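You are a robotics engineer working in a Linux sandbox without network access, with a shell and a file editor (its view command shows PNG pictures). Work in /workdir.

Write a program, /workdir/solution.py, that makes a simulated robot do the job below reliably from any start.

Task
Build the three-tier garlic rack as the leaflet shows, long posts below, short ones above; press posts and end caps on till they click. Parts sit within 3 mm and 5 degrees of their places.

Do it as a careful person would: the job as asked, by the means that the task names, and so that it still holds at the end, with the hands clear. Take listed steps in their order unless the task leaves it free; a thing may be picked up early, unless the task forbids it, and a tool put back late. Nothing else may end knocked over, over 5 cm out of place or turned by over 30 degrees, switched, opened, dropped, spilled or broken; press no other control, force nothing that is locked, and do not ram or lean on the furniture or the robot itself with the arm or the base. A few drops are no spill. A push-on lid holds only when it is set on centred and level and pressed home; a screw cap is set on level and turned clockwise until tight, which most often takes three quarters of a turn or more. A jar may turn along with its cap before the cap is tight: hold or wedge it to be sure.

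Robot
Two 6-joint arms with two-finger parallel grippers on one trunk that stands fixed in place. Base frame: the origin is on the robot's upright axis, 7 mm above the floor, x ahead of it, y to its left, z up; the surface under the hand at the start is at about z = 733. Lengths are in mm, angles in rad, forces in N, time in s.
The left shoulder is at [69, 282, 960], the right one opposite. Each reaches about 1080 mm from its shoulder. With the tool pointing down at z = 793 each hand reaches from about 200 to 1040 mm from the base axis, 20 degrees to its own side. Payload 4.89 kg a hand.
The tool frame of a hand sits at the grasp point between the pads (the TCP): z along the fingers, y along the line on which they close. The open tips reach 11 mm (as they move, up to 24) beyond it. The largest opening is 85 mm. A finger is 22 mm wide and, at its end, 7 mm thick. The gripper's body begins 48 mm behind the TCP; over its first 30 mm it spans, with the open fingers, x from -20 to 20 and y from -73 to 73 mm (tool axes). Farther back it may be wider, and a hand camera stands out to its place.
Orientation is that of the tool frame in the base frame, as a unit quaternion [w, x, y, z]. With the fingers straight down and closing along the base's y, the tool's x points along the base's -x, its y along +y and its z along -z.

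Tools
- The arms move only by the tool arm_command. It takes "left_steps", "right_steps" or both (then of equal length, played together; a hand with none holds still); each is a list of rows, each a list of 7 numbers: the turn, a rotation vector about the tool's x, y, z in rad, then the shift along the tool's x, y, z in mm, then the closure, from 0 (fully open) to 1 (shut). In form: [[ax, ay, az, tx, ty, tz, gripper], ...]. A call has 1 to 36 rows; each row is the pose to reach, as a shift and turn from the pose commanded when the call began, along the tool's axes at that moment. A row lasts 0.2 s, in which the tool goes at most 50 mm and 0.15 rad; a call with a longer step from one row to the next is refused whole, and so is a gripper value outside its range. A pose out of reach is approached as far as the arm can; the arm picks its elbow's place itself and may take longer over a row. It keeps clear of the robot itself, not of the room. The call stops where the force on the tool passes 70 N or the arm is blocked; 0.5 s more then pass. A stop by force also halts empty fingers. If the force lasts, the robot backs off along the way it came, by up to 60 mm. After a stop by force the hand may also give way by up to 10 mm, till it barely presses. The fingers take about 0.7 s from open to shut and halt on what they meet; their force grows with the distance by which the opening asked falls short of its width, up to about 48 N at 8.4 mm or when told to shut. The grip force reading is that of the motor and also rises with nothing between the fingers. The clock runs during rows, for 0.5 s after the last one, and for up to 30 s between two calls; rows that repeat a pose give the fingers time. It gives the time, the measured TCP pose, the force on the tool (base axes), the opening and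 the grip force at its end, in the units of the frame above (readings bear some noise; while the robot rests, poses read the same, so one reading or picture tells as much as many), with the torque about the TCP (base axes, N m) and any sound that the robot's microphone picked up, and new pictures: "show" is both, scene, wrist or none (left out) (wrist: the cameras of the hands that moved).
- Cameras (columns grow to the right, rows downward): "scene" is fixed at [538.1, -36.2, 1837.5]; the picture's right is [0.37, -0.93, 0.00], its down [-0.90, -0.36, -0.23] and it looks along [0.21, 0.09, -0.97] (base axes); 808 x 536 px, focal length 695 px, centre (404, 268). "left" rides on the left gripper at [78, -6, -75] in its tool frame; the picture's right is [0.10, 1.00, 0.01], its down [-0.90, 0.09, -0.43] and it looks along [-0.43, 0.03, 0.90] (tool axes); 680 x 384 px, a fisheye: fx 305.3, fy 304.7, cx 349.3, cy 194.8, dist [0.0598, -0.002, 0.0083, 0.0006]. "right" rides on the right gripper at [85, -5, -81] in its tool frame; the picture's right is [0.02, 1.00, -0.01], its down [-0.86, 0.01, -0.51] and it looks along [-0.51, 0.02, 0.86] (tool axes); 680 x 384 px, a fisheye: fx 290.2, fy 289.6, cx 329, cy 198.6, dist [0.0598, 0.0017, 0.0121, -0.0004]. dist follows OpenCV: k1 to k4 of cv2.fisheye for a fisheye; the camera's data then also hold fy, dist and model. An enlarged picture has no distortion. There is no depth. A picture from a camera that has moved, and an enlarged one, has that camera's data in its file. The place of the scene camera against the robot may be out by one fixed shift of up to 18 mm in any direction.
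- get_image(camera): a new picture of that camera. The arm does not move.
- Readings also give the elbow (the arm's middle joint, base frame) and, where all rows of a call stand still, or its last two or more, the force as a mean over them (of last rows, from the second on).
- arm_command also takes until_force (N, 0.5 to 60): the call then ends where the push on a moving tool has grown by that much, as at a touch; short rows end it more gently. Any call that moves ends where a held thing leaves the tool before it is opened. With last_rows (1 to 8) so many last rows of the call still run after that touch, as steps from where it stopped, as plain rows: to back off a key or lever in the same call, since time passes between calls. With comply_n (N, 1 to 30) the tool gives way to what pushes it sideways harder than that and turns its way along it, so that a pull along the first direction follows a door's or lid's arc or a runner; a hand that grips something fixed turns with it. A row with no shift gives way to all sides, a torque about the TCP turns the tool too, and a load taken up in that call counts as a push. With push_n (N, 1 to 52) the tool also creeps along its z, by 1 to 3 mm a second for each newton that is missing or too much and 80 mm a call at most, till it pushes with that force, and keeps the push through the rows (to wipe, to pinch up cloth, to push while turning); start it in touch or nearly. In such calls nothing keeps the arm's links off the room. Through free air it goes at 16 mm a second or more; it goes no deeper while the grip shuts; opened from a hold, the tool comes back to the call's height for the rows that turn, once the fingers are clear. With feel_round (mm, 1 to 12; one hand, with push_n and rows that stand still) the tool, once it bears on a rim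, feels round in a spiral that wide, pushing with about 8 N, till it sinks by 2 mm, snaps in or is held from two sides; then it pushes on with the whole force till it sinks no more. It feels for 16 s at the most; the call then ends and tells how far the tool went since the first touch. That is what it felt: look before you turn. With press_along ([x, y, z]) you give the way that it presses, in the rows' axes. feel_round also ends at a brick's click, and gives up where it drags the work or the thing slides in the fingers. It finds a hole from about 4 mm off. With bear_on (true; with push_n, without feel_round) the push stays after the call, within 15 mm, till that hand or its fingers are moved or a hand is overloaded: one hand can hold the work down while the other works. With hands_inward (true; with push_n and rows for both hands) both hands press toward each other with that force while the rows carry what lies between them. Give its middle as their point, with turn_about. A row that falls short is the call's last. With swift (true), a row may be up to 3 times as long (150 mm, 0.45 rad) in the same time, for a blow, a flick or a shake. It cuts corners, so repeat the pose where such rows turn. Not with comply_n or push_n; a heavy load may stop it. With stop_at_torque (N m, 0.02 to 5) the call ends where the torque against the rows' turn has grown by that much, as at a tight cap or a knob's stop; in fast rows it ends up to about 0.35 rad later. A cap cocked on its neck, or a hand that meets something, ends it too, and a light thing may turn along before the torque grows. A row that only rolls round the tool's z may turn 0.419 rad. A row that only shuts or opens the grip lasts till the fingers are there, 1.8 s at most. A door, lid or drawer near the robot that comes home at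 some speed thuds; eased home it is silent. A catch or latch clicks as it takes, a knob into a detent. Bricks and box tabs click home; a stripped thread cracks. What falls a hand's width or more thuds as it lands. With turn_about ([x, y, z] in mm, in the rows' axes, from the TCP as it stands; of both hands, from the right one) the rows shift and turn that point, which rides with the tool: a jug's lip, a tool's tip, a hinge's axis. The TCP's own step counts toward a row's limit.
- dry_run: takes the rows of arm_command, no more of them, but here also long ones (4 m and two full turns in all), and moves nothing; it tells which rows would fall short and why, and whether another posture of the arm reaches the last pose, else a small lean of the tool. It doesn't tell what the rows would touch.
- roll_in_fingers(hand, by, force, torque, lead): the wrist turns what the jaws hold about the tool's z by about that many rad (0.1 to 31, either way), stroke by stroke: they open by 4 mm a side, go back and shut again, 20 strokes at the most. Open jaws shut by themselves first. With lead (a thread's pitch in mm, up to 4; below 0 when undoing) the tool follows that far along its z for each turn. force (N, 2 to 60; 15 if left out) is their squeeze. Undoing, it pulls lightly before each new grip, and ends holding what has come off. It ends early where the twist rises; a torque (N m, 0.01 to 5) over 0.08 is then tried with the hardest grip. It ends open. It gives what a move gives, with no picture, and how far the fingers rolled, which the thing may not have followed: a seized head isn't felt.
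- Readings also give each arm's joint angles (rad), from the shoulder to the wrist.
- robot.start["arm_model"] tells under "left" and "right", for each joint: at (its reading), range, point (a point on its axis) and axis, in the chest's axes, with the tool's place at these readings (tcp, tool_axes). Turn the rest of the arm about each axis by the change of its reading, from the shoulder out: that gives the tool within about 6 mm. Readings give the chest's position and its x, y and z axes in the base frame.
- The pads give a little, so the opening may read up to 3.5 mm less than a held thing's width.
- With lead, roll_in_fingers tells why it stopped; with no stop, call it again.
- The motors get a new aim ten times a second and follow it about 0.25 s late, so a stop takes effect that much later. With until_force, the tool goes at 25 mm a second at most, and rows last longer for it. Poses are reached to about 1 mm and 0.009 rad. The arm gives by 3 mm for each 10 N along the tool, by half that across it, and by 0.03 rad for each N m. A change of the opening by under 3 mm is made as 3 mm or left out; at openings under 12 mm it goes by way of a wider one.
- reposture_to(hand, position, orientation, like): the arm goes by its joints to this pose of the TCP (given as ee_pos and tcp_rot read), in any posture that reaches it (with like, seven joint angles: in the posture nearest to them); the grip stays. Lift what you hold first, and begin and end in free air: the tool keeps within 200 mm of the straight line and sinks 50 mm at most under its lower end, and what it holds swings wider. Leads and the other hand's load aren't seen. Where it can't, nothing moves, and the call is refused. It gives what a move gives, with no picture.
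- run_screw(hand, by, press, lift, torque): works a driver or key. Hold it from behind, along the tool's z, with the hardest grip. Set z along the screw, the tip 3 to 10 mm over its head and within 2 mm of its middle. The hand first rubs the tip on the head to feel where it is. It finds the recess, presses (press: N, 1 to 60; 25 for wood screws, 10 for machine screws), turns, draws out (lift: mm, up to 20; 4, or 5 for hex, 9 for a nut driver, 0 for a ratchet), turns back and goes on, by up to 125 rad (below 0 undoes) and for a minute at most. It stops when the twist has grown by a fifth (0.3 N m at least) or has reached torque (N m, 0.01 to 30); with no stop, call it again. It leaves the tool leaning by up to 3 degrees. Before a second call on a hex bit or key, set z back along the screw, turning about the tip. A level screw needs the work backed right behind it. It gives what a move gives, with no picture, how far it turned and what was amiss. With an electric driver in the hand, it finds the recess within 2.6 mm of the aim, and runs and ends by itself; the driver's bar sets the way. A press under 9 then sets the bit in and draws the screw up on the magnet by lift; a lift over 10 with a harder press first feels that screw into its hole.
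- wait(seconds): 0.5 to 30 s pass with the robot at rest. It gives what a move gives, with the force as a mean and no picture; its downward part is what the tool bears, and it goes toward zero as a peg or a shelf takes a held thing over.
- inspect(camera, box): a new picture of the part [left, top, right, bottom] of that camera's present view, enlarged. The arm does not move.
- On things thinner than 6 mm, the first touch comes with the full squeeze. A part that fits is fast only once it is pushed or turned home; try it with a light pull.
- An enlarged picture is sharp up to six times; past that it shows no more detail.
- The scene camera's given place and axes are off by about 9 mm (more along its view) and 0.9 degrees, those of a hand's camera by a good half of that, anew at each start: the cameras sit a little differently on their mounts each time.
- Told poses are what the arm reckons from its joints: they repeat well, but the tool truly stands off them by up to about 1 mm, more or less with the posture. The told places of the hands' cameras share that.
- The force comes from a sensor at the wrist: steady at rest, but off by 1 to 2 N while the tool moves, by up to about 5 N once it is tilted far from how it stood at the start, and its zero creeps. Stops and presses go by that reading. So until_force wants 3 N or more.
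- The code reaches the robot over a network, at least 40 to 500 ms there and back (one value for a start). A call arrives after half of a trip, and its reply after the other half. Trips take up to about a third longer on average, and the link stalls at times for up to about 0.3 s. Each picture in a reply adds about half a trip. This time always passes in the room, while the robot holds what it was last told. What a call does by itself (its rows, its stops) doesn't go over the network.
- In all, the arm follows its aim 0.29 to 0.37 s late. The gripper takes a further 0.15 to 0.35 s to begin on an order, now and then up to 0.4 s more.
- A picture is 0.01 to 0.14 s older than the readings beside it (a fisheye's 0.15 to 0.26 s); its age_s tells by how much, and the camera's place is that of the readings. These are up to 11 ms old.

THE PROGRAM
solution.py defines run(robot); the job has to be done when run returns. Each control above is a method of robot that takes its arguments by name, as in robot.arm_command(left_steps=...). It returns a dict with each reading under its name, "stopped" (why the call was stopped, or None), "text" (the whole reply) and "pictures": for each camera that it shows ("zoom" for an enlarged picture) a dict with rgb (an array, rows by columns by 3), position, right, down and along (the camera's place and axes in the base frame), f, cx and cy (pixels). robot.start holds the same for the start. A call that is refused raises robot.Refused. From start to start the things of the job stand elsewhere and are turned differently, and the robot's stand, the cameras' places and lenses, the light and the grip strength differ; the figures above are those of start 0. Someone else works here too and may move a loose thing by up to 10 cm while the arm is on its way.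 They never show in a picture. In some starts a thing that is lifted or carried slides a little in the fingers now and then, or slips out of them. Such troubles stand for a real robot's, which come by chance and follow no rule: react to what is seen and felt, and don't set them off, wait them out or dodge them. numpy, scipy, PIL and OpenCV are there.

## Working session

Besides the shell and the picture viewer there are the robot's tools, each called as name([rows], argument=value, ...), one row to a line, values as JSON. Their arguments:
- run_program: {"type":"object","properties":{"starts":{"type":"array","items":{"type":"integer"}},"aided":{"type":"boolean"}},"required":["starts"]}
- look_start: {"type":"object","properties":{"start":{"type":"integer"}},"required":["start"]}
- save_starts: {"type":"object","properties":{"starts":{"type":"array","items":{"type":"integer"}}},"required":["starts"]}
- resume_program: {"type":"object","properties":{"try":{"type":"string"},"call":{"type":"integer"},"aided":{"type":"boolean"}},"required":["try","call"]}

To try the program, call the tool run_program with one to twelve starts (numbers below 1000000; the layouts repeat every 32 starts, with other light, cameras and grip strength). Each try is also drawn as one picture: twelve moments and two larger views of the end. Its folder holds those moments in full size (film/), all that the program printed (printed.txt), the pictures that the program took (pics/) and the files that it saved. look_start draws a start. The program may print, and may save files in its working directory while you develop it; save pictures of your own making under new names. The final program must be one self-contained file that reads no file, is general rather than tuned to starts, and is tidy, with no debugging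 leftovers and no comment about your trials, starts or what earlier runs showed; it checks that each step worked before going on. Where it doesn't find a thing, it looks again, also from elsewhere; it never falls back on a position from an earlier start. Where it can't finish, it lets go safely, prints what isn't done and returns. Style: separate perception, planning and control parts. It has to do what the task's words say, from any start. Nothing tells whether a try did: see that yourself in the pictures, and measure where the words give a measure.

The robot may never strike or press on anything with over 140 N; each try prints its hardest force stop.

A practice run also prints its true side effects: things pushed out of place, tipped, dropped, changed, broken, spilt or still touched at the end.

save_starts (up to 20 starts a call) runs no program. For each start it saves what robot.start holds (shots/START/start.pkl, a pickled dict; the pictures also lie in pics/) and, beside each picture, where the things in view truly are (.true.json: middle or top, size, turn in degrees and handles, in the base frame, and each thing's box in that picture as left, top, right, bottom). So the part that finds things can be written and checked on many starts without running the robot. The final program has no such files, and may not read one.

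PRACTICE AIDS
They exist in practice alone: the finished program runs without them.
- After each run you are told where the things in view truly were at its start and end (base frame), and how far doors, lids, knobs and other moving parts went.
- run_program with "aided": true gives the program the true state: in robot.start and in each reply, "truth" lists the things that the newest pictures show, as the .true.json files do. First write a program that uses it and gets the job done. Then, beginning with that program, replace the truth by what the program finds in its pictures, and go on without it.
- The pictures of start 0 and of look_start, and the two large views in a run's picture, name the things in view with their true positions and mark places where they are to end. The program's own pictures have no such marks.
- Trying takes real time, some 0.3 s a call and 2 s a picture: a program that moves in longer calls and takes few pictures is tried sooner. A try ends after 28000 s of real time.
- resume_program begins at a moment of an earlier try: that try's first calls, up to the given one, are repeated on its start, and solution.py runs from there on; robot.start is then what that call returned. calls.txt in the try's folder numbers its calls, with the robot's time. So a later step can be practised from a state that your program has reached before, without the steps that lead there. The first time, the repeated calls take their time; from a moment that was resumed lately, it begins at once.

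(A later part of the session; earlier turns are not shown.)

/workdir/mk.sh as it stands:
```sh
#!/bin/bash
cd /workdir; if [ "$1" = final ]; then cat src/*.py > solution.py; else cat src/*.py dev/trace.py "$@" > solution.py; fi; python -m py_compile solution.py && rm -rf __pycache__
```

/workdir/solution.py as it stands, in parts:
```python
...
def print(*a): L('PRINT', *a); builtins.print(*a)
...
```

```bash
cd /workdir && cat src/g_job.py
```

```text
# ======================================================================================
# Control: the job
# ======================================================================================

PATIENCE = 8  # setbacks in a row, with nothing built in between, before the job is given up
MOST_CARRIES = 45

# Camera place, aim (both from the middle of the things, y toward the arm's own side) and heading in degrees.
SURVEYS = ((((-160, 130, 440), (-100, 130, 25), 0), ((-175, 100, 245), (0, 0, 25), -30),
            ((15, 0, 325), (0, 0, 25), -165)),
           (((-60, 330, 420), (0, 200, 0), -100), ((-20, 60, 480), (130, 100, 0), -150)),
           (((-330, 200, 330), (-150, 60, 0), -30), ((-250, 300, 450), (100, 300, 100), 0)))


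class Job:
    """Builds the rack one carry at a time; after any setback it surveys the table anew and goes on from there."""

    def __init__(self, robot):
        self.robot = robot
        self.corrections = {camera: np.zeros(6) for camera in ("scene", *SIDES)}
        self.arms = {side: Arm(robot, side, self.corrections) for side in SIDES}
        self.world = World(TABLE_GUESS, 1.0, [])
        self.planner = self.carry = None
        self.unclicked = set()

    @property
    def ground(self):
        return self.world.ground

    def obstacles(self, arm):
        others = [other.as_obstacle() for other in self.arms.values() if other is not arm]
        return solids(self.world.things, self.ground) + others

    def has_room(self, arm, pose):
        hand = arm.kinematics.balls(pose, *arm.kinematics.hand_balls(arm.width))
        return arm.kinematics.reaches(pose) and clearance(*hand, self.obstacles(arm)) > -1

    def travel(self, arm, goal, opening=None):
        arm.travel(goal, self.obstacles(arm), self.ground, opening)

    def park(self, but=None):
        for arm in self.arms.values():
            if arm is not but and np.linalg.norm(arm.offset(arm.home)) > 15:
                self.travel(arm, arm.home)

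    # ---- Surveys

    def scene_view(self):
        self.park()
        rows, columns = self.robot.start["pictures"]["scene"]["rgb"].shape[:2]
        picture = self.robot.inspect(camera="scene", box=[0, 0, columns, rows])["pictures"]["zoom"]
        return View("scene", picture, self.corrections["scene"], [arm.as_obstacle() for arm in self.arms.values()])

    def hand_views(self, stations):
        views, middle = [], self.world.middle
        for arm in self.arms.values():
            self.park(but=arm)
            mirror = np.array([1, np.sign(arm.kinematics.base[1]), 1])
            for eye, aim, heading in stations:
                pose = viewing_pose(arm.kinematics, middle + eye * mirror, middle + aim * mirror,
                                    np.radians(heading) * mirror[1], self.obstacles(arm), self.ground)
                if pose is not None:
                    with suppress(Setback):
                        self.travel(arm, pose, FULL_OPENING)
                        views.append(arm.look(placed(pose @ arm.kinematics.camera, np.c_[225 * CORNERS, [300] * 4])))
        return views

    def first_survey(self):
        """Finds the things, reads the leaflet and calibrates the cameras; looks from more places if it has to."""
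        views = [self.scene_view()]
        self.world = rough_world(views[0])
        for stations in SURVEYS:
            views += self.hand_views(stations)
            self.world = first_world(views, self.corrections) or self.world
            if not missing(self.world):
                self.planner = Planner({side: arm.kinematics for side, arm in self.arms.items()}, self.world)
                return
        raise Setback(f"not found: {', '.join(missing(self.world))}")

    def survey(self):
        """Finds out where everything is now; looks from more places if something is missing."""
        views = [self.scene_view()]
        for stations in SURVEYS:
            views += self.hand_views(stations)
            found = find_rack(self.world, views)
            take_stock(self.world, views)
            if found and not missing(self.world):
                return
        if not found:
            raise Setback("the rack isn't found")

    # ---- The steps of a carry

    def pick(self, arm, carry):
        """Looks at the thing from just above, feels down round it and takes it."""
        world, thing = self.world, carry.thing
        self.travel(arm, hover_pose(carry.pick, self.ground), carry.grasp.opening)
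        expected = thing.copy()
        view = arm.look(thing.surroundings(50))
        found = refit(thing, [view], world, 0.4)
        if found and thing.kind == "cap":
            recognise_cap(thing, view, world)
        if not found or thing.gap_to(expected) > 8:
            raise Setback(f"the {thing.name} isn't where it was")
        for other in world.loose:
            if other is not thing and is_gone(other, view, world.things):
                raise Setback(f"the {other.name} isn't where it was")
        goal = expected.move_onto(thing) @ carry.pick
        if thing.gap_to(expected) > 2:
            arm.go(shifted(goal, arm.above(goal) * UP))
        if arm.feel_to(goal):
            if arm.above(goal) > 3:
                raise Setback(f"the fingers met something on the way to the {thing.name}")
            arm.go(shifted(arm.pose, 2 * UP))
        if not arm.take(thing, carry.grasp, goal):
            raise Setback(f"the fingers didn't close on the {thing.name}")
        world.loose.remove(thing)

    def aim(self, arm, goal, place):
        """Looks at the held thing and at the rack; returns the tool pose at which the thing lies on the goal."""
        world, held = self.world, arm.held
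        watched = world.rack.top() if world.rack.built and goal in world.rack.places else []
        self.travel(arm, sighting_pose(arm.kinematics, place, goal, arm.body(), watched, self.obstacles(arm)))
        sight_held(held, arm.pose, arm.look(held.surroundings(6)))
        arm.note_hold()
        if watched:
            wanted = [goal.surroundings(65)] if goal.kind in PARTS else [member.surroundings(5) for member in watched]
            tilt = sight_rack(world, [arm.look(np.vstack(wanted))], [held])
            if tilt is None:
                raise Setback("the rack isn't where it was")
            goal = goal.copy(pose_of(goal.copy(tilt).position - goal.position, np.eye(3)))
        place = held.move_onto(goal) @ arm.pose
        if not self.has_room(arm, place):
            raise Setback(f"the {held.name} has to be taken anew")
        return place

    def set_down(self, arm, carry):
        """Lowers the held thing onto its goal; the height at which it touches tells whether it got there."""
        place, clicks = carry.place, arm.clicks
        for attempt in range(3):
            place = self.aim(arm, carry.goal, place)
            arm.go(shifted(place, max(arm.above(place), 2 * PEG_HEIGHT) * UP))
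            if not arm.feel_to(shifted(place, (PEG_HEIGHT + 5) * UP)):
                arm.feel_to(shifted(place, -10 * UP))
            if attempt and carry.goal in self.world.rack.places and SEATED < arm.above(place) < PEG_HEIGHT + 3:
                arm.feel_round()
            if arm.clicks > clicks or abs(arm.above(place)) < SEATED:
                return
        raise Setback(f"the {carry.thing.name} doesn't go onto its place")

    def press_home(self, arm, carry, clicks):
        """Presses a post or cap till it clicks: in the grip and, if that slips or isn't enough, with the fingertips."""
        part, touch = arm.held.copy(), arm.pose
        arm.held = None
        self.world.loose.append(part)
        try:
            if arm.clicks == clicks:
                arm.press(give=2.5)
            if arm.clicks == clicks:
                arm.set_fingers(carry.grasp.opening)
                over = shifted(pressing_pose(part, touch), 3 * UP)
                arm.go(shifted(arm.pose, -arm.above(over) * UP))
                arm.go(over)
                arm.set_fingers(0.0)
                arm.press(give=9)
        finally:
            arm.set_fingers(carry.grasp.opening)
        if arm.clicks > clicks:
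            self.unclicked.discard(carry.goal)
        elif carry.goal not in self.unclicked:
            self.unclicked.add(carry.goal)
            raise Setback(f"the {part.name} didn't click")
        self.world.loose.remove(part)
        self.world.rack.built.append(carry.goal)
        arm.go(shifted(arm.pose, 2 * PEG_HEIGHT * UP))

    def release(self, arm, carry):
        """Lets go of a thing that needs no pressing, and looks whether it stays."""
        thing = carry.goal.copy()
        arm.set_fingers(carry.grasp.opening)
        self.world.loose.append(thing)
        arm.go(hover_pose(arm.pose, self.ground))
        if not refit(thing, [arm.look(thing.surroundings(30))], self.world) or thing.gap_to(carry.goal) > SEATED:
            raise Setback(f"the {thing.name} doesn't sit where it was put")

    def slide_rack(self, arm, carry):
        """Slides the rack gently over the table, by its top basket, and looks where it has got to."""
        self.travel(arm, hover_pose(carry.pick, self.ground), carry.grasp.opening)
        if arm.feel_to(carry.pick) or not arm.take(carry.thing.copy(), carry.grasp, carry.pick):
            raise Setback("the rack isn't where it was")
        try:
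            arm.feel_to(shifted(arm.pose, carry.goal.position - carry.thing.position))
            self.world.rack.follow(carry.thing, arm.held)
        finally:
            arm.set_fingers(carry.grasp.opening)
        self.survey()

    def carry_out(self, carry):
        arm, failed, self.carry = self.arms[carry.side], self.planner.failed, carry
        self.park(but=arm)
        failed.append(carry.pick)
        if carry.thing in self.world.rack.built:
            self.slide_rack(arm, carry)
            return
        self.pick(arm, carry)
        failed[-1], clicks = carry.place, arm.clicks
        if carry.thing.kind == "basket" or arm.held.gap_to(carry.goal) > SEATED:
            self.set_down(arm, carry)
        if carry.thing.kind in PARTS and carry.goal in self.world.rack.places:
            self.press_home(arm, carry, clicks)
        else:
            self.release(arm, carry)
        failed.pop()

    def put_back(self):
        """Sets down what a hand still holds: where it came from or, if there's no way there, straight below."""
        carry = self.carry
        arm = carry and self.arms[carry.side]
        if arm and arm.held:
            with suppress(Setback):
                place = carry.pick @ np.linalg.inv(arm.hold @ carry.grasp.pose)
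                self.travel(arm, shifted(place if self.has_room(arm, place) else carry.pick, 30 * UP))
        if arm and arm.held:
            centres, radii = arm.held.balls()
            arm.feel_to(shifted(arm.pose, (self.ground - 15 - (centres[:, 2] - radii).min()) * UP))
            arm.set_fingers(carry.grasp.opening)

    # ---- The whole

    def count_in_basket(self):
        """Counts the basket whose turn it is as built in if it sits in its place."""
        rack = self.world.rack
        for seat in rack.open_places():
            basket = self.world.basket(seat.colour) if seat.kind == "basket" else None
            if basket and basket.gap_to(seat) <= SEATED:
                self.world.loose.remove(basket)
                rack.built.append(seat)

    def build(self):
        world = self.world
        if not missing(world) and (not world.rack or len(world.rack.built) < 2):
            world.loose += world.rack.built if world.rack else []
            world.rack = self.planner.choose_site()
        for _ in range(MOST_CARRIES):
            self.count_in_basket()
            if not world.rack.open_places():
                return
            carry = self.planner.next_carry()
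            if carry is None:
                break
            self.carry_out(carry)
        raise Setback("no way is found to go on")

    def undone(self):
        rack = self.world and self.world.rack
        if not rack:
            return ["the whole rack"]
        return [*(f"a {place.name} isn't on" for place in rack.places if place not in rack.built),
                *(f"a {place.name} didn't click" for place in self.unclicked)]

    def run(self):
        setbacks, before = 0, None
        while setbacks < PATIENCE:
            try:
                self.put_back()
                if self.planner:
                    self.survey()
                else:
                    self.first_survey()
                self.build()
                break
            except Setback as setback:
                print(f"Looking again: {setback}.")
                setbacks, before = setbacks + 1 if self.undone() == before else 1, self.undone()
        for last_step in (self.put_back, self.park):
            with suppress(Setback):
                last_step()
        print(f"Not done: {'; '.join(self.undone())}." if self.undone() else "The rack is built.")


def run(robot):
    Job(robot).run()
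```

```bash
cd /workdir && ./mk.sh final && (python -m pyflakes solution.py; python -m pycodestyle --max-line-length=120 solution.py; ruff --version) 2>&1 | head; grep -n -B3 "^# =====" solution.py | awk 'NR<200' | cut -c1-100 | grep -v "# ====" | head -90
python - <<'E'
import ast,re,collections
s=open('/workdir/solution.py').read()
t=ast.parse(s)
names=[]
for n in ast.walk(t):
    if isinstance(n,(ast.FunctionDef,ast.ClassDef)): names.append(n.name)
for n in t.body:
    if isinstance(n,ast.Assign):
        for x in ast.walk(n.targets[0]):
            if isinstance(x,ast.Name): names.append(x.id)
    if isinstance(n,(ast.Import,ast.ImportFrom)):
        names+= [a.asname or a.name for a in n.names]
print([n for n in names if len(re.findall(r'\b'+n+r'\b',s))<2])
# unused locals / args
for f in ast.walk(t):
    if isinstance(f,ast.FunctionDef):
        loads={x.id for x in ast.walk(f) if isinstance(x,ast.Name) and isinstance(x.ctx,ast.Load)}
        stores={x.id for x in ast.walk(f) if isinstance(x,ast.Name) and isinstance(x.ctx,ast.Store)}|{a.arg for a in f.args.args}
        u=stores-loads-{'_','self'}
        if u: print(f.name,u)
attrs=collections.Counter((x.attr,type(x.ctx).__name__) for x in ast.walk(t) if isinstance(x,ast.Attribute))
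print([a for (a,c) in attrs if c=='Store' and (a,'Load') not in attrs])
E
```

```text
python3.13: No module named pyflakes
python3.13: No module named pycodestyle
bash: line 307: ruff: command not found
13-from scipy.spatial import ConvexHull
14-from scipy.spatial.transform import Rotation
15-
17-# Model: geometry and the shapes of the things
--
411-        """How far points lie inside the part of the table that is known to bear things."""
412-        return -(points[..., :2] @ self.outline[:, :2].T + self.outline[:, 2]).max(-1)
413-
415-# Perception: pictures, and fitting the shapes to their edges
--
700-    return shown @ [outline.support() for outline in outlines] / max(shown.sum(), 1e-6), shown.s
701-
702-
704-# Perception: finding baskets, posts, caps and the leaflet
--
936-
937-
938-
940-# Perception: keeping track of the world
--
1115-    return world
1116-
1117-
1119-# Planning: reach, clearance, grasps and routes
--
1433-    return poses[np.argmax(scores)]
1434-
1435-
1437-# Planning: where to build and what to carry next
--
1677-        return carry
1678-
1679-
1681-# Control: one arm
--
1846-        return View(self.side, picture, self.corrections[self.side], [fingers])
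1847-
1848-
1850-# Control: the job
['__len__']
[]
```

```bash
cd /workdir && python - <<'E'
import glob
for i,f in enumerate(sorted(glob.glob('src/*.py'))):
    s=open(f).read().strip('\n')+'\n'
    open(f,'w').write(('\n\n' if i else '')+s)
E
./mk.sh final && cp solution.py bak/v3.py && python - <<'E'
import re
s=open('/workdir/solution.py').read()
print(len(s.splitlines()), '\n\n\n\n' in s, re.findall(r'[ \t]+\n',s)[:3], [w for w in ('truth','open(','debug','trial','TODO','sleep','np.load','imwrite','pickle') if w in s])
print(re.findall(r'.*print\(.*',s))
E
tail -5 solution.py
```

```text
2130 False [] []
['                print(f"Looking again: {setback}.")', '        print(f"Not done: {\'; \'.join(self.undone())}." if self.undone() else "The rack is built.")']
        print(f"Not done: {'; '.join(self.undone())}." if self.undone() else "The rack is built.")


def run(robot):
    Job(robot).run()
```

run_program(starts=[416,417,418,419,420,421,422,423,424,425,426,427])

```text
start 416: the program ran to its end; ended at 580 s after 223 calls; force stops 0; side effects: none; picture: runs/024_start416/film.png
truly, at the start (base frame, mm): green basket middle [833.0, -47.0, 758.0], turned -4.0 degrees; yellow basket middle [735.0, 324.0, 758.0], turned -143.0 degrees; red basket middle [760.0, -353.0, 758.0], turned -128.0 degrees; long post middle [729.0, 38.0, 778.0], turned 15.0 degrees; long post middle [724.0, -174.0, 778.0], turned 27.0 degrees; long post middle [836.0, 118.0, 778.0], turned -36.0 degrees; long post middle [821.0, -238.0, 778.0], turned -14.0 degrees; short post middle [662.0, -250.0, 766.0], turned 14.0 degrees; short post middle [703.0, -120.0, 766.0], turned 7.0 degrees; short post middle [768.0, 92.0, 766.0], turned 15.0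 degrees; short post middle [797.0, 124.0, 766.0], turned -27.0 degrees; end cap middle [684.0, 122.0, 743.0], turned -15.0 degrees; end cap middle [621.0, -55.0, 743.0], turned 5.0 degrees; end cap middle [646.0, -2.0, 743.0], turned 15.0 degrees; end cap middle [663.0, -104.0, 743.0], turned 24.0 degrees
truly, at the end (base frame, mm): green basket middle [835.0, -47.0, 758.0], turned -5.0 degrees; yellow basket middle [835.0, -46.0, 879.0], turned 175.0 degrees; red basket middle [835.0, -46.0, 977.0], turned 175.0 degrees; long post middle [908.0, -110.0, 818.0], turned 55.0 degrees; long post middle [917.0, 4.0, 818.0], turned 38.0 degrees; long post middle [761.0, 17.0, 818.0], turned -41.0 degrees; long post middle [752.0, -97.0, 818.0], turned 0.0 degrees; short post middle [752.0, -97.0, 928.0], turned 24.0 degrees; short post middle [917.0, 5.0, 928.0], turned 16.0 degrees; short post middle [761.0, 17.0, 928.0], turned -5.0 degrees; short post middle [908.0, -109.0, 928.0], turned -46.0 degrees; end cap middle [761.0, 18.0, 1002.0], turned -49.0 degrees; end cap middle [918.0, 5.0, 1002.0], turned 1.0 degrees; end cap middle [752.0, -97.0, 1002.0], turned 25.0 degrees; end cap middle [909.0, -109.0, 1002.0], turned 34.0 degrees
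The rack is built.

start 417: the program ran to its end; ended at 1764 s after 549 calls; force stops 0; side effects: rack cap0 on the floor; rack cap2 on the floor; picture: runs/024_start417/film.png
truly, at the start (base frame, mm): green basket middle [805.0, -31.0, 776.0], turned -172.0 degrees; red basket middle [724.0, -348.0, 776.0], turned 90.0 degrees; yellow basket middle [738.0, 395.0, 776.0], turned 32.0 degrees; long post middle [760.0, 161.0, 798.0], turned -10.0 degrees; long post middle [843.0, -184.0, 798.0], turned -37.0 degrees; long post middle [922.0, 94.0, 798.0], turned 22.0 degrees; long post middle [733.0, -209.0, 798.0], turned 18.0 degrees; short post middle [603.0, -190.0, 785.0], turned -17.0 degrees; short post middle [756.0, -180.0, 785.0], turned 1.0 degrees; short post middle [702.0, 149.0, 785.0], turned -19.0 degrees; short post middle [667.0, 129.0, 785.0], turned 3.0 degrees; end cap middle [636.0, 52.0, 760.0], turned 78.0 degrees; end cap middle [611.0, 3.0, 760.0], turned 69.0 degrees; end cap middle [615.0, -60.0, 760.0], turned -32.0 degrees; end cap middle [614.0, -111.0, 760.0], turned -21.0 degrees; leaflet middle [970.0, 352.0, 876.0], turned -93.0 degrees
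truly, at the end (base frame, mm): green basket middle [806.0, -31.0, 776.0], turned -172.0 degrees; red basket middle [807.0, -30.0, 904.0], turned -172.0 degrees; yellow basket middle [807.0, -30.0, 1008.0], turned 8.0 degrees; long post middle [897.0, -80.0, 840.0], turned -32.0 degrees; long post middle [716.0, 18.0, 840.0], turned -14.0 degrees; long post middle [880.0, 41.0, 840.0], turned -30.0 degrees; long post middle [732.0, -102.0, 840.0], turned -4.0 degrees; short post middle [733.0, -102.0, 956.0], turned -25.0 degrees; short post middle [897.0, -79.0, 956.0], turned -22.0 degrees; short post middle [881.0, 41.0, 956.0], turned -25.0 degrees; short post middle [716.0, 19.0, 956.0], turned -5.0 degrees; end cap middle [776.0, -62.0, 20.0], turned 72.0 degrees; end cap middle [717.0, 19.0, 1035.0], turned 72.0 degrees; end cap middle [42.0, -326.0, 20.0], turned 59.0 degrees; end cap middle [732.0, -101.0, 1035.0], turned 17.0 degrees
Looking again: the cap slipped out of the fingers.
Looking again: the cap slipped out of the fingers.
Looking again: no way is found to go on.
Looking again: no way is found to go on.
Looking again: no way is found to go on.
Looking again: no way is found to go on.
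Looking again: no way is found to go on.
Looking again: no way is found to go on.
Looking again: no way is found to go on.
Looking again: no way is found to go on.
Not done: a cap isn't on; a cap isn't on.

start 418: the program ran to its end; ended at 602 s after 259 calls; force stops 0; side effects: none; picture: runs/024_start418/film.png
truly, at the start (base frame, mm): green basket middle [867.0, 76.0, 759.0], turned 138.0 degrees; yellow basket middle [1043.0, -276.0, 759.0], turned 178.0 degrees; red basket middle [731.0, 456.0, 759.0], turned 92.0 degrees; long post middle [711.0, 183.0, 781.0], turned -17.0 degrees; long post middle [860.0, -121.0, 781.0], turned 47.0 degrees; long post middle [855.0, 273.0, 781.0], turned -10.0 degrees; long post middle [796.0, -94.0, 781.0], turned 34.0 degrees; short post middle [699.0, -85.0, 768.0], turned 2.0 degrees; short post middle [757.0, 226.0, 768.0], turned 46.0 degrees; short post middle [793.0, 252.0, 768.0], turned -30.0 degrees; short post middle [977.0, -109.0, 741.0], turned -163.0 degrees; end cap middle [683.0, 125.0, 742.0], turned 28.0 degrees; end cap middle [684.0, 51.0, 742.0], turned 23.0 degrees; end cap middle [707.0, -8.0, 742.0], turned 30.0 degrees; end cap middle [727.0, -47.0, 742.0], turned -2.0 degrees
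truly, at the end (base frame, mm): green basket middle [869.0, 77.0, 759.0], turned 138.0 degrees; yellow basket middle [869.0, 78.0, 894.0], turned 138.0 degrees; red basket middle [870.0, 78.0, 1002.0], turned -42.0 degrees; long post middle [846.0, 183.0, 826.0], turned -13.0 degrees; long post middle [761.0, 88.0, 826.0], turned 66.0 degrees; long post middle [976.0, 67.0, 826.0], turned -22.0 degrees; long post middle [891.0, -28.0, 826.0], turned 37.0 degrees; short post middle [762.0, 88.0, 948.0], turned 20.0 degrees; short post middle [977.0, 67.0, 948.0], turned 20.0 degrees; short post middle [846.0, 183.0, 948.0], turned -43.0 degrees; short post middle [892.0, -28.0, 948.0], turned 108.0 degrees; end cap middle [977.0, 67.0, 1030.0], turned 46.0 degrees; end cap middle [893.0, -28.0, 1030.0], turned -3.0 degrees; end cap middle [762.0, 88.0, 1030.0], turned 64.0 degrees; end cap middle [847.0, 183.0, 1030.0], turned -44.0 degrees
The rack is built.

start 419: the program ran to its end; ended at 807 s after 319 calls; force stops 0; side effects: none; picture: runs/024_start419/film.png
truly, at the start (base frame, mm): green basket middle [990.0, 90.0, 763.0], turned 42.0 degrees; yellow basket middle [857.0, -235.0, 763.0], turned -84.0 degrees; red basket middle [817.0, 521.0, 763.0], turned -129.0 degrees; long post middle [769.0, -48.0, 786.0], turned 4.0 degrees; long post middle [848.0, 18.0, 786.0], turned -17.0 degrees; long post middle [830.0, 233.0, 786.0], turned -9.0 degrees; long post middle [896.0, 274.0, 786.0], turned 0.0 degrees; short post middle [806.0, 67.0, 773.0], turned -16.0 degrees; short post middle [889.0, 322.0, 773.0], turned 28.0 degrees; short post middle [778.0, 131.0, 773.0], turned -17.0 degrees; short post middle [822.0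, -87.0, 773.0], turned -1.0 degrees; end cap middle [748.0, 214.0, 747.0], turned 2.0 degrees; end cap middle [713.0, 86.0, 747.0], turned 97.0 degrees; end cap middle [742.0, 38.0, 747.0], turned -133.0 degrees; end cap middle [736.0, -9.0, 747.0], turned -151.0 degrees
truly, at the end (base frame, mm): green basket middle [878.0, 147.0, 763.0], turned -28.0 degrees; yellow basket middle [879.0, 147.0, 898.0], turned 152.0 degrees; red basket middle [879.0, 148.0, 1007.0], turned 152.0 degrees; long post middle [771.0, 133.0, 831.0], turned 20.0 degrees; long post middle [924.0, 50.0, 831.0], turned -15.0 degrees; long post middle [832.0, 245.0, 831.0], turned -6.0 degrees; long post middle [985.0, 162.0, 831.0], turned 18.0 degrees; short post middle [986.0, 162.0, 952.0], turned -74.0 degrees; short post middle [772.0, 133.0, 952.0], turned 14.0 degrees; short post middle [833.0, 245.0, 952.0], turned 2.0 degrees; short post middle [925.0, 50.0, 952.0], turned 16.0 degrees; end cap middle [926.0, 50.0, 1035.0], turned 1.0 degrees; end cap middle [986.0, 162.0, 1035.0], turned 110.0 degrees; end cap middle [773.0, 133.0, 1035.0], turned -92.0 degrees; end cap middle [833.0, 245.0, 1035.0], turned -145.0 degrees
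Looking again: the fingers met something on the way to the green basket.
The rack is built.

start 420: the program ran to its end; ended at 524 s after 241 calls; force stops 0; side effects: none; picture: runs/024_start420/film.png
truly, at the start (base frame, mm): green basket middle [864.0, 3.0, 773.0], turned -167.0 degrees; red basket middle [762.0, 377.0, 773.0], turned -162.0 degrees; yellow basket middle [883.0, -349.0, 773.0], turned -8.0 degrees; long post middle [781.0, 224.0, 795.0], turned -7.0 degrees; long post middle [972.0, -143.0, 795.0], turned -3.0 degrees; long post middle [743.0, -121.0, 795.0], turned 0.0 degrees; long post middle [779.0, 167.0, 795.0], turned -36.0 degrees; short post middle [850.0, 156.0, 782.0], turned 48.0 degrees; short post middle [883.0, -205.0, 782.0], turned 20.0 degrees; short post middle [838.0, -126.0, 782.0], turned 1.0 degrees; short post middle [855.0, 230.0, 782.0], turned -19.0 degrees; end cap middle [844.0, 103.0, 758.0], turned 42.0 degrees; end cap middle [690.0, 75.0, 758.0], turned 28.0 degrees; end cap middle [720.0, -31.0, 758.0], turned 20.0 degrees; end cap middle [789.0, -118.0, 758.0], turned 20.0 degrees
truly, at the end (base frame, mm): green basket middle [865.0, 0.0, 773.0], turned -168.0 degrees; red basket middle [864.0, 0.0, 901.0], turned -168.0 degrees; yellow basket middle [865.0, -1.0, 1003.0], turned 12.0 degrees; long post middle [772.0, 43.0, 837.0], turned -24.0 degrees; long post middle [957.0, -42.0, 837.0], turned -7.0 degrees; long post middle [796.0, -75.0, 837.0], turned -3.0 degrees; long post middle [933.0, 76.0, 837.0], turned -84.0 degrees; short post middle [772.0, 42.0, 952.0], turned 46.0 degrees; short post middle [796.0, -76.0, 952.0], turned 32.0 degrees; short post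 middle [957.0, -43.0, 952.0], turned -48.0 degrees; short post middle [933.0, 75.0, 952.0], turned -37.0 degrees; end cap middle [934.0, 75.0, 1030.0], turned 65.0 degrees; end cap middle [796.0, -76.0, 1030.0], turned 55.0 degrees; end cap middle [772.0, 42.0, 1030.0], turned 18.0 degrees; end cap middle [958.0, -43.0, 1030.0], turned 16.0 degrees
The rack is built.

start 421: the program ran to its end; ended at 625 s after 227 calls; force stops 0; side effects: none; picture: runs/024_start421/film.png
truly, at the start (base frame, mm): green basket middle [837.0, -14.0, 771.0], turned -125.0 degrees; yellow basket middle [731.0, 317.0, 771.0], turned -102.0 degrees; red basket middle [965.0, -367.0, 771.0], turned 60.0 degrees; long post middle [747.0, -166.0, 793.0], turned 11.0 degrees; long post middle [903.0, -158.0, 793.0], turned -14.0 degrees; long post middle [712.0, 169.0, 793.0], turned -12.0 degrees; long post middle [676.0, -174.0, 793.0], turned -5.0 degrees; short post middle [806.0, -203.0, 780.0], turned -31.0 degrees; short post middle [645.0, 132.0, 780.0], turned 7.0 degrees; short post middle [773.0, 109.0, 780.0], turned -3.0 degrees; short post middle [832.0, 170.0, 780.0], turned -29.0 degrees; end cap middle [682.0, 85.0, 756.0], turned 144.0 degrees; end cap middle [662.0, 16.0, 756.0], turned 138.0 degrees; end cap middle [680.0, -31.0, 756.0], turned -8.0 degrees; end cap middle [656.0, -91.0, 756.0], turned -13.0 degrees
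truly, at the end (base frame, mm): green basket middle [837.0, -15.0, 771.0], turned -125.0 degrees; yellow basket middle [837.0, -14.0, 900.0], turned -126.0 degrees; red basket middle [838.0, -14.0, 1003.0], turned 55.0 degrees; long post middle [934.0, 17.0, 836.0], turned 21.0 degrees; long post middle [838.0, -118.0, 836.0], turned -19.0 degrees; long post middle [836.0, 88.0, 836.0], turned -17.0 degrees; long post middle [739.0, -47.0, 836.0], turned 5.0 degrees; short post middle [838.0, -117.0, 951.0], turned -23.0 degrees; short post middle [836.0, 88.0, 951.0], turned 1.0 degrees; short post middle [935.0, 18.0, 951.0], turned 7.0 degrees; short post middle [740.0, -47.0, 951.0], turned -20.0 degrees; end cap middle [740.0, -46.0, 1030.0], turned 123.0 degrees; end cap middle [839.0, -117.0, 1030.0], turned 118.0 degrees; end cap middle [935.0, 18.0, 1030.0], turned 1.0 degrees; end cap middle [837.0, 89.0, 1030.0], turned -64.0 degrees
Looking again: the fingers didn't close on the yellow basket.
The rack is built.

start 422: the program ran to its end; ended at 575 s after 231 calls; force stops 0; side effects: none; picture: runs/024_start422/film.png
truly, at the start (base frame, mm): green basket middle [857.0, 94.0, 759.0], turned -39.0 degrees; red basket middle [802.0, 470.0, 759.0], turned -171.0 degrees; yellow basket middle [825.0, -282.0, 759.0], turned -149.0 degrees; long post middle [687.0, -116.0, 782.0], turned 41.0 degrees; long post middle [789.0, 246.0, 782.0], turned 26.0 degrees; long post middle [934.0, -102.0, 782.0], turned -11.0 degrees; long post middle [902.0, 228.0, 782.0], turned -3.0 degrees; short post middle [680.0, 272.0, 769.0], turned 18.0 degrees; short post middle [733.0, -98.0, 769.0], turned 16.0 degrees; short post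 middle [822.0, -115.0, 769.0], turned -9.0 degrees; short post middle [845.0, 235.0, 769.0], turned 39.0 degrees; end cap middle [740.0, 275.0, 743.0], turned 72.0 degrees; end cap middle [677.0, 135.0, 743.0], turned 20.0 degrees; end cap middle [684.0, 72.0, 743.0], turned 91.0 degrees; end cap middle [691.0, -35.0, 743.0], turned 64.0 degrees
truly, at the end (base frame, mm): green basket middle [859.0, 95.0, 759.0], turned -39.0 degrees; red basket middle [860.0, 95.0, 895.0], turned 141.0 degrees; yellow basket middle [860.0, 94.0, 1004.0], turned -39.0 degrees; long post middle [750.0, 100.0, 827.0], turned 48.0 degrees; long post middle [967.0, 90.0, 827.0], turned 2.0 degrees; long post middle [887.0, -10.0, 827.0], turned -5.0 degrees; long post middle [831.0, 200.0, 827.0], turned -12.0 degrees; short post middle [832.0, 200.0, 950.0], turned 24.0 degrees; short post middle [751.0, 100.0, 950.0], turned 37.0 degrees; short post middle [888.0, -10.0, 950.0], turned -3.0 degrees; short post middle [968.0, 90.0, 950.0], turned 135.0 degrees; end cap middle [832.0, 199.0, 1033.0], turned -12.0 degrees; end cap middle [969.0, 89.0, 1033.0], turned 26.0 degrees; end cap middle [888.0, -11.0, 1033.0], turned 98.0 degrees; end cap middle [752.0, 99.0, 1033.0], turned 101.0 degrees
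The rack is built.

start 423: the program ran to its end; ended at 501 s after 230 calls; force stops 0; side effects: none; picture: runs/024_start423/film.png
truly, at the start (base frame, mm): green basket middle [853.0, -41.0, 765.0], turned -62.0 degrees; red basket middle [898.0, -422.0, 765.0], turned -96.0 degrees; yellow basket middle [910.0, 362.0, 765.0], turned -53.0 degrees; long post middle [839.0, 193.0, 787.0], turned 29.0 degrees; long post middle [779.0, -175.0, 787.0], turned -18.0 degrees; long post middle [684.0, -158.0, 787.0], turned -21.0 degrees; long post middle [877.0, -198.0, 787.0], turned -58.0 degrees; short post middle [713.0, 210.0, 774.0], turned -12.0 degrees; short post middle [736.0, -205.0, 774.0], turned -16.0 degrees; short post middle [984.0, 145.0, 774.0], turned 3.0 degrees; short post middle [761.0, 187.0, 774.0], turned -7.0 degrees; end cap middle [702.0, 87.0, 748.0], turned 112.0 degrees; end cap middle [708.0, 36.0, 748.0], turned 178.0 degrees; end cap middle [702.0, -33.0, 748.0], turned -143.0 degrees; end cap middle [677.0, -64.0, 748.0], turned -10.0 degrees
truly, at the end (base frame, mm): green basket middle [855.0, -40.0, 765.0], turned -61.0 degrees; red basket middle [855.0, -40.0, 898.0], turned -61.0 degrees; yellow basket middle [856.0, -39.0, 1005.0], turned -61.0 degrees; long post middle [758.0, 5.0, 831.0], turned 13.0 degrees; long post middle [952.0, -84.0, 831.0], turned -18.0 degrees; long post middle [868.0, 66.0, 831.0], turned -7.0 degrees; long post middle [842.0, -146.0, 831.0], turned -44.0 degrees; short post middle [952.0, -84.0, 952.0], turned -13.0 degrees; short post middle [842.0, -145.0, 952.0], turned -1.0 degrees; short post middle [868.0, 66.0, 952.0], turned 2.0 degrees; short post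 middle [758.0, 5.0, 952.0], turned -14.0 degrees; end cap middle [759.0, 5.0, 1033.0], turned 112.0 degrees; end cap middle [953.0, -83.0, 1033.0], turned -77.0 degrees; end cap middle [869.0, 67.0, 1033.0], turned -112.0 degrees; end cap middle [843.0, -145.0, 1033.0], turned 35.0 degrees
The rack is built.

start 424: the program ran to its end; ended at 468 s after 212 calls; force stops 0; side effects: none; picture: runs/024_start424/film.png
truly, at the start (base frame, mm): green basket middle [827.0, 74.0, 763.0], turned -85.0 degrees; red basket middle [814.0, -313.0, 763.0], turned 176.0 degrees; yellow basket middle [749.0, 454.0, 763.0], turned -126.0 degrees; long post middle [627.0, 223.0, 786.0], turned 28.0 degrees; long post middle [681.0, 226.0, 786.0], turned -10.0 degrees; long post middle [767.0, 217.0, 786.0], turned 14.0 degrees; long post middle [877.0, 243.0, 786.0], turned 44.0 degrees; short post middle [801.0, -137.0, 773.0], turned 44.0 degrees; short post middle [726.0, -122.0, 773.0], turned 22.0 degrees; short post middle [815.0, -55.0, 773.0], turned -9.0 degrees; short post middle [816.0, -97.0, 773.0], turned -8.0 degrees; end cap middle [664.0, 148.0, 747.0], turned 151.0 degrees; end cap middle [648.0, 54.0, 747.0], turned 171.0 degrees; end cap middle [700.0, -61.0, 747.0], turned -72.0 degrees; end cap middle [666.0, 10.0, 747.0], turned -8.0 degrees
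truly, at the end (base frame, mm): green basket middle [827.0, 75.0, 763.0], turned -84.0 degrees; red basket middle [827.0, 76.0, 897.0], turned -84.0 degrees; yellow basket middle [827.0, 76.0, 1005.0], turned 96.0 degrees; long post middle [772.0, -17.0, 830.0], turned 4.0 degrees; long post middle [755.0, 155.0, 830.0], turned -18.0 degrees; long post middle [898.0, -5.0, 830.0], turned 4.0 degrees; long post middle [881.0, 167.0, 830.0], turned 34.0 degrees; short post middle [755.0, 156.0, 951.0], turned 65.0 degrees; short post middle [881.0, 168.0, 951.0], turned 42.0 degrees; short post middle [898.0, -4.0, 951.0], turned -93.0 degrees; short post middle [772.0, -16.0, 951.0], turned -32.0 degrees; end cap middle [898.0, -3.0, 1033.0], turned 155.0 degrees; end cap middle [881.0, 169.0, 1033.0], turned 161.0 degrees; end cap middle [772.0, -16.0, 1033.0], turned -35.0 degrees; end cap middle [755.0, 156.0, 1033.0], turned -17.0 degrees
The rack is built.

start 425: the program ran to its end; ended at 470 s after 225 calls; force stops 0; side effects: none; picture: runs/024_start425/film.png
truly, at the start (base frame, mm): green basket middle [890.0, -104.0, 777.0], turned 68.0 degrees; red basket middle [865.0, 223.0, 777.0], turned 64.0 degrees; yellow basket middle [787.0, -497.0, 777.0], turned -100.0 degrees; long post middle [750.0, -60.0, 800.0], turned -12.0 degrees; long post middle [819.0, 69.0, 800.0], turned -39.0 degrees; long post middle [704.0, -247.0, 800.0], turned 26.0 degrees; long post middle [750.0, -303.0, 800.0], turned 6.0 degrees; short post middle [703.0, -301.0, 787.0], turned 6.0 degrees; short post middle [722.0, -214.0, 787.0], turned -17.0 degrees; short post middle [749.0, 61.0, 787.0], turned 4.0 degrees; short post middle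 [899.0, 48.0, 787.0], turned -20.0 degrees; end cap middle [776.0, -1.0, 760.0], turned 16.0 degrees; end cap middle [688.0, 3.0, 760.0], turned -16.0 degrees; end cap middle [724.0, -110.0, 760.0], turned 16.0 degrees; end cap middle [701.0, -62.0, 760.0], turned 4.0 degrees
truly, at the end (base frame, mm): green basket middle [889.0, -103.0, 777.0], turned 67.0 degrees; red basket middle [890.0, -103.0, 913.0], turned 67.0 degrees; yellow basket middle [890.0, -103.0, 1022.0], turned 67.0 degrees; long post middle [982.0, -47.0, 845.0], turned -6.0 degrees; long post middle [864.0, 3.0, 845.0], turned -47.0 degrees; long post middle [795.0, -159.0, 845.0], turned -12.0 degrees; long post middle [914.0, -209.0, 845.0], turned 13.0 degrees; short post middle [914.0, -209.0, 968.0], turned 13.0 degrees; short post middle [796.0, -159.0, 968.0], turned 2.0 degrees; short post middle [983.0, -48.0, 968.0], turned -7.0 degrees; short post middle [865.0, 3.0, 968.0], turned 32.0 degrees; end cap middle [915.0, -209.0, 1051.0], turned 7.0 degrees; end cap middle [797.0, -159.0, 1051.0], turned -24.0 degrees; end cap middle [866.0, 3.0, 1051.0], turned 38.0 degrees; end cap middle [984.0, -48.0, 1051.0], turned 26.0 degrees
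The rack is built.

start 426: the program ran to its end; ended at 675 s after 277 calls; force stops 0; side effects: none; picture: runs/024_start426/film.png
truly, at the start (base frame, mm): green basket middle [882.0, -52.0, 756.0], turned 176.0 degrees; red basket middle [858.0, 306.0, 756.0], turned -70.0 degrees; yellow basket middle [795.0, -319.0, 756.0], turned 176.0 degrees; long post middle [828.0, 94.0, 776.0], turned -4.0 degrees; long post middle [835.0, -153.0, 776.0], turned -18.0 degrees; long post middle [941.0, 150.0, 776.0], turned -49.0 degrees; long post middle [694.0, -194.0, 776.0], turned -56.0 degrees; short post middle [676.0, -115.0, 764.0], turned 3.0 degrees; short post middle [800.0, 174.0, 764.0], turned 4.0 degrees; short post middle [985.0, -141.0, 764.0], turned -1.0 degrees; short post middle [855.0, 69.0, 764.0], turned -5.0 degrees; end cap middle [725.0, 133.0, 741.0], turned -24.0 degrees; end cap middle [704.0, 8.0, 741.0], turned 32.0 degrees; end cap middle [798.0, -197.0, 741.0], turned -95.0 degrees; end cap middle [730.0, -136.0, 741.0], turned 49.0 degrees
truly, at the end (base frame, mm): green basket middle [885.0, -51.0, 756.0], turned 176.0 degrees; red basket middle [886.0, -52.0, 875.0], turned -4.0 degrees; yellow basket middle [886.0, -52.0, 971.0], turned 175.0 degrees; long post middle [813.0, 11.0, 815.0], turned 8.0 degrees; long post middle [957.0, -114.0, 815.0], turned -23.0 degrees; long post middle [966.0, -1.0, 815.0], turned -54.0 degrees; long post middle [804.0, -102.0, 815.0], turned -60.0 degrees; short post middle [804.0, -102.0, 923.0], turned -1.0 degrees; short post middle [813.0, 10.0, 923.0], turned 0.0 degrees; short post middle [967.0, -2.0, 923.0], turned 65.0 degrees; end cap middle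 [958.0, -114.0, 996.0], turned -29.0 degrees; end cap middle [967.0, -1.0, 996.0], turned 13.0 degrees; end cap middle [805.0, -102.0, 996.0], turned -55.0 degrees; end cap middle [814.0, 11.0, 996.0], turned 21.0 degrees
Looking again: the short post slipped out of the fingers.
The rack is built.

start 427: the program ran to its end; ended at 665 s after 260 calls; force stops 0; side effects: none; picture: runs/024_start427/film.png
truly, at the start (base frame, mm): green basket middle [873.0, -123.0, 774.0], turned -98.0 degrees; red basket middle [899.0, -458.0, 774.0], turned 149.0 degrees; yellow basket middle [877.0, 223.0, 774.0], turned 49.0 degrees; long post middle [711.0, 71.0, 797.0], turned 1.0 degrees; long post middle [886.0, 81.0, 797.0], turned -11.0 degrees; long post middle [810.0, -242.0, 797.0], turned 36.0 degrees; long post middle [753.0, -234.0, 797.0], turned -10.0 degrees; short post middle [995.0, -73.0, 783.0], turned 19.0 degrees; short post middle [688.0, -306.0, 783.0], turned -22.0 degrees; short post middle [926.0, -279.0, 756.0], turned 105.0 degrees; short post middle [962.0, 3.0, 783.0], turned 29.0 degrees; end cap middle [801.0, 48.0, 757.0], turned -154.0 degrees; end cap middle [714.0, -20.0, 757.0], turned -75.0 degrees; end cap middle [684.0, -109.0, 757.0], turned 117.0 degrees; end cap middle [690.0, -192.0, 757.0], turned -9.0 degrees
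truly, at the end (base frame, mm): green basket middle [875.0, -122.0, 774.0], turned -99.0 degrees; red basket middle [876.0, -122.0, 909.0], turned -99.0 degrees; yellow basket middle [877.0, -122.0, 1017.0], turned 81.0 degrees; long post middle [952.0, -46.0, 841.0], turned -9.0 degrees; long post middle [826.0, -27.0, 841.0], turned -20.0 degrees; long post middle [925.0, -218.0, 841.0], turned 42.0 degrees; long post middle [799.0, -199.0, 841.0], turned -4.0 degrees; short post middle [800.0, -198.0, 963.0], turned 40.0 degrees; short post middle [925.0, -218.0, 963.0], turned -16.0 degrees; short post middle [952.0, -46.0, 963.0], turned 111.0 degrees; short post middle [827.0, -27.0, 963.0], turned 49.0 degrees; end cap middle [827.0, -27.0, 1045.0], turned -178.0 degrees; end cap middle [953.0, -46.0, 1045.0], turned -54.0 degrees; end cap middle [926.0, -218.0, 1045.0], turned 124.0 degrees; end cap middle [801.0, -198.0, 1045.0], turned 12.0 degrees
The rack is built.
```

View /workdir/runs/024_start417/film.png

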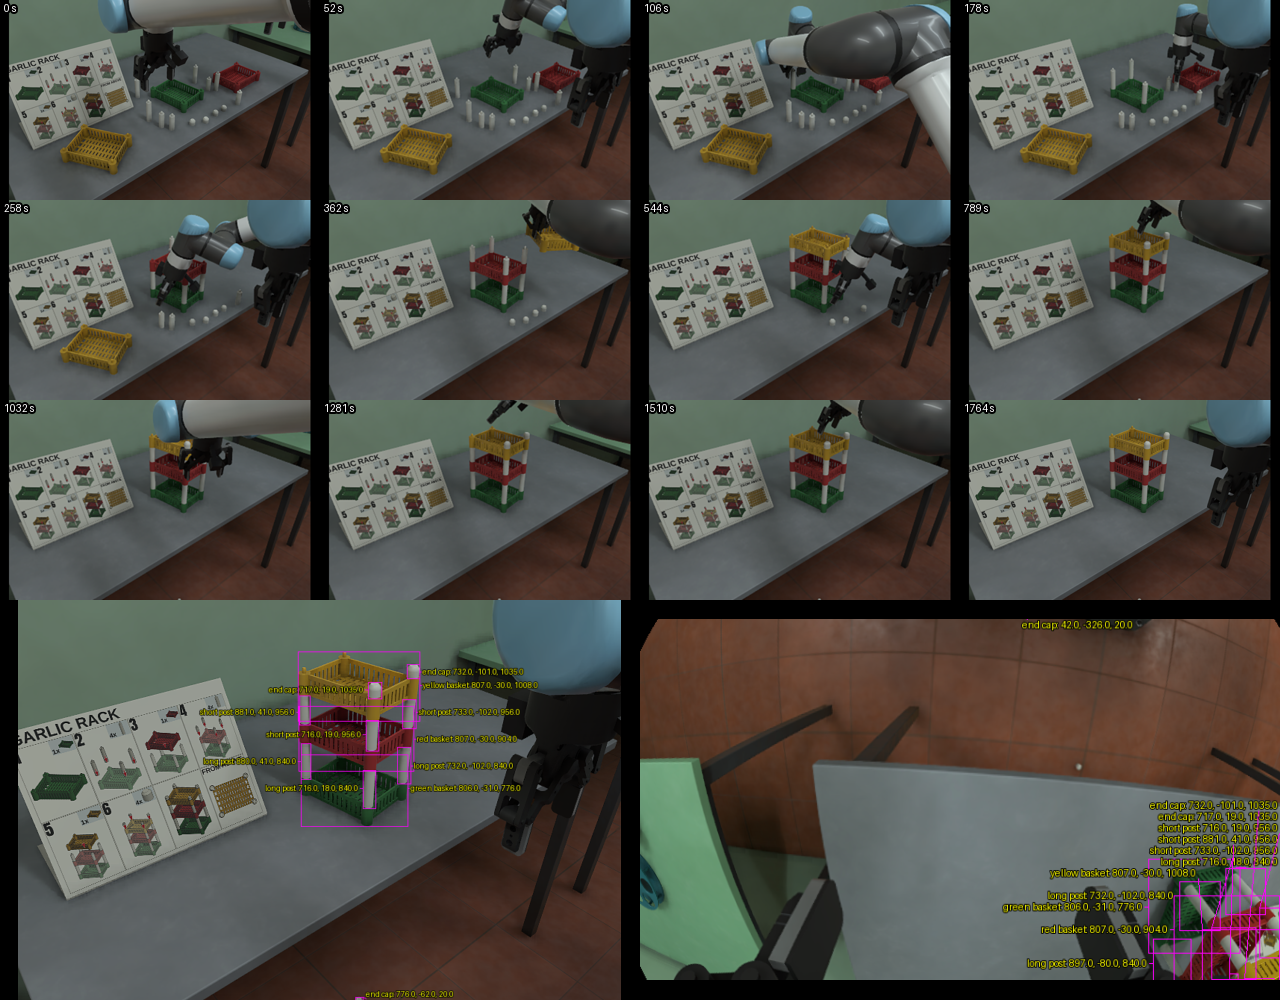

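```bash
cd /workdir && ls runs/024_start417; grep -n -i "left the tool" runs/024_start417/calls.txt | cut -c1-250; sed -n 175,270p runs/024_start417/calls.txt | cut -c1-200
```

```text
calls.txt
film
film.png
pics
printed.txt
solution.py
175 409.3 s arm_command
176 409.4 s inspect
177 416.1 s arm_command
178 418.7 s arm_command
179 423.1 s arm_command
180 423.2 s inspect
181 426.9 s arm_command
182 427.1 s inspect
183 435.0 s arm_command
184 435.1 s inspect
185 452.4 s arm_command
186 454.6 s arm_command
187 460.4 s arm_command
188 460.5 s inspect
189 464.4 s arm_command
190 464.5 s inspect
191 471.8 s arm_command
192 473.4 s arm_command
193 479.0 s arm_command
194 479.1 s inspect
195 483.2 s arm_command
196 483.4 s inspect
197 502.9 s arm_command
198 506.5 s arm_command
199 506.6 s inspect
200 509.9 s arm_command
201 510.0 s inspect
202 514.3 s arm_command
203 518.3 s arm_command
204 518.5 s inspect
205 521.7 s arm_command
206 521.9 s inspect
207 544.2 s arm_command
208 544.3 s inspect
209 550.0 s arm_command
210 551.6 s arm_command
211 554.9 s arm_command
212 560.0 s arm_command
213 560.2 s inspect
214 564.7 s arm_command
215 564.8 s inspect
216 568.9 s arm_command
217 569.0 s inspect
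218 576.9 s arm_command
219 577.1 s inspect
220 583.7 s arm_command
221 586.3 s arm_command
222 590.7 s arm_command
223 590.8 s inspect
224 594.5 s arm_command
225 594.7 s inspect
226 602.6 s arm_command
227 602.8 s inspect
228 618.6 s arm_command
229 620.8 s arm_command
230 621.9 s arm_command
231 627.7 s arm_command
232 627.9 s inspect
233 631.9 s arm_command
234 632.1 s inspect
235 639.3 s arm_command
236 640.9 s arm_command
237 646.5 s arm_command
238 646.6 s inspect
239 650.8 s arm_command
240 650.9 s inspect
241 669.2 s arm_command
242 672.9 s arm_command
243 673.0 s inspect
244 676.3 s arm_command
245 676.4 s inspect
246 680.7 s arm_command
247 684.7 s arm_command
248 684.8 s inspect
249 688.1 s arm_command
250 688.2 s inspect
251 707.7 s arm_command
252 707.8 s inspect
253 713.5 s arm_command
254 715.3 s arm_command
255 719.7 s arm_command
256 719.8 s inspect
257 720.0 s inspect
258 721.4 s arm_command
259 723.1 s arm_command
260 725.0 s arm_command
261 726.5 s arm_command
262 728.1 s arm_command
263 729.7 s arm_command
264 731.5 s arm_command
265 732.8 s arm_command
266 738.1 s arm_command
267 742.7 s arm_command
268 742.8 s inspect
269 748.7 s arm_command
270 750.3 s arm_command
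```

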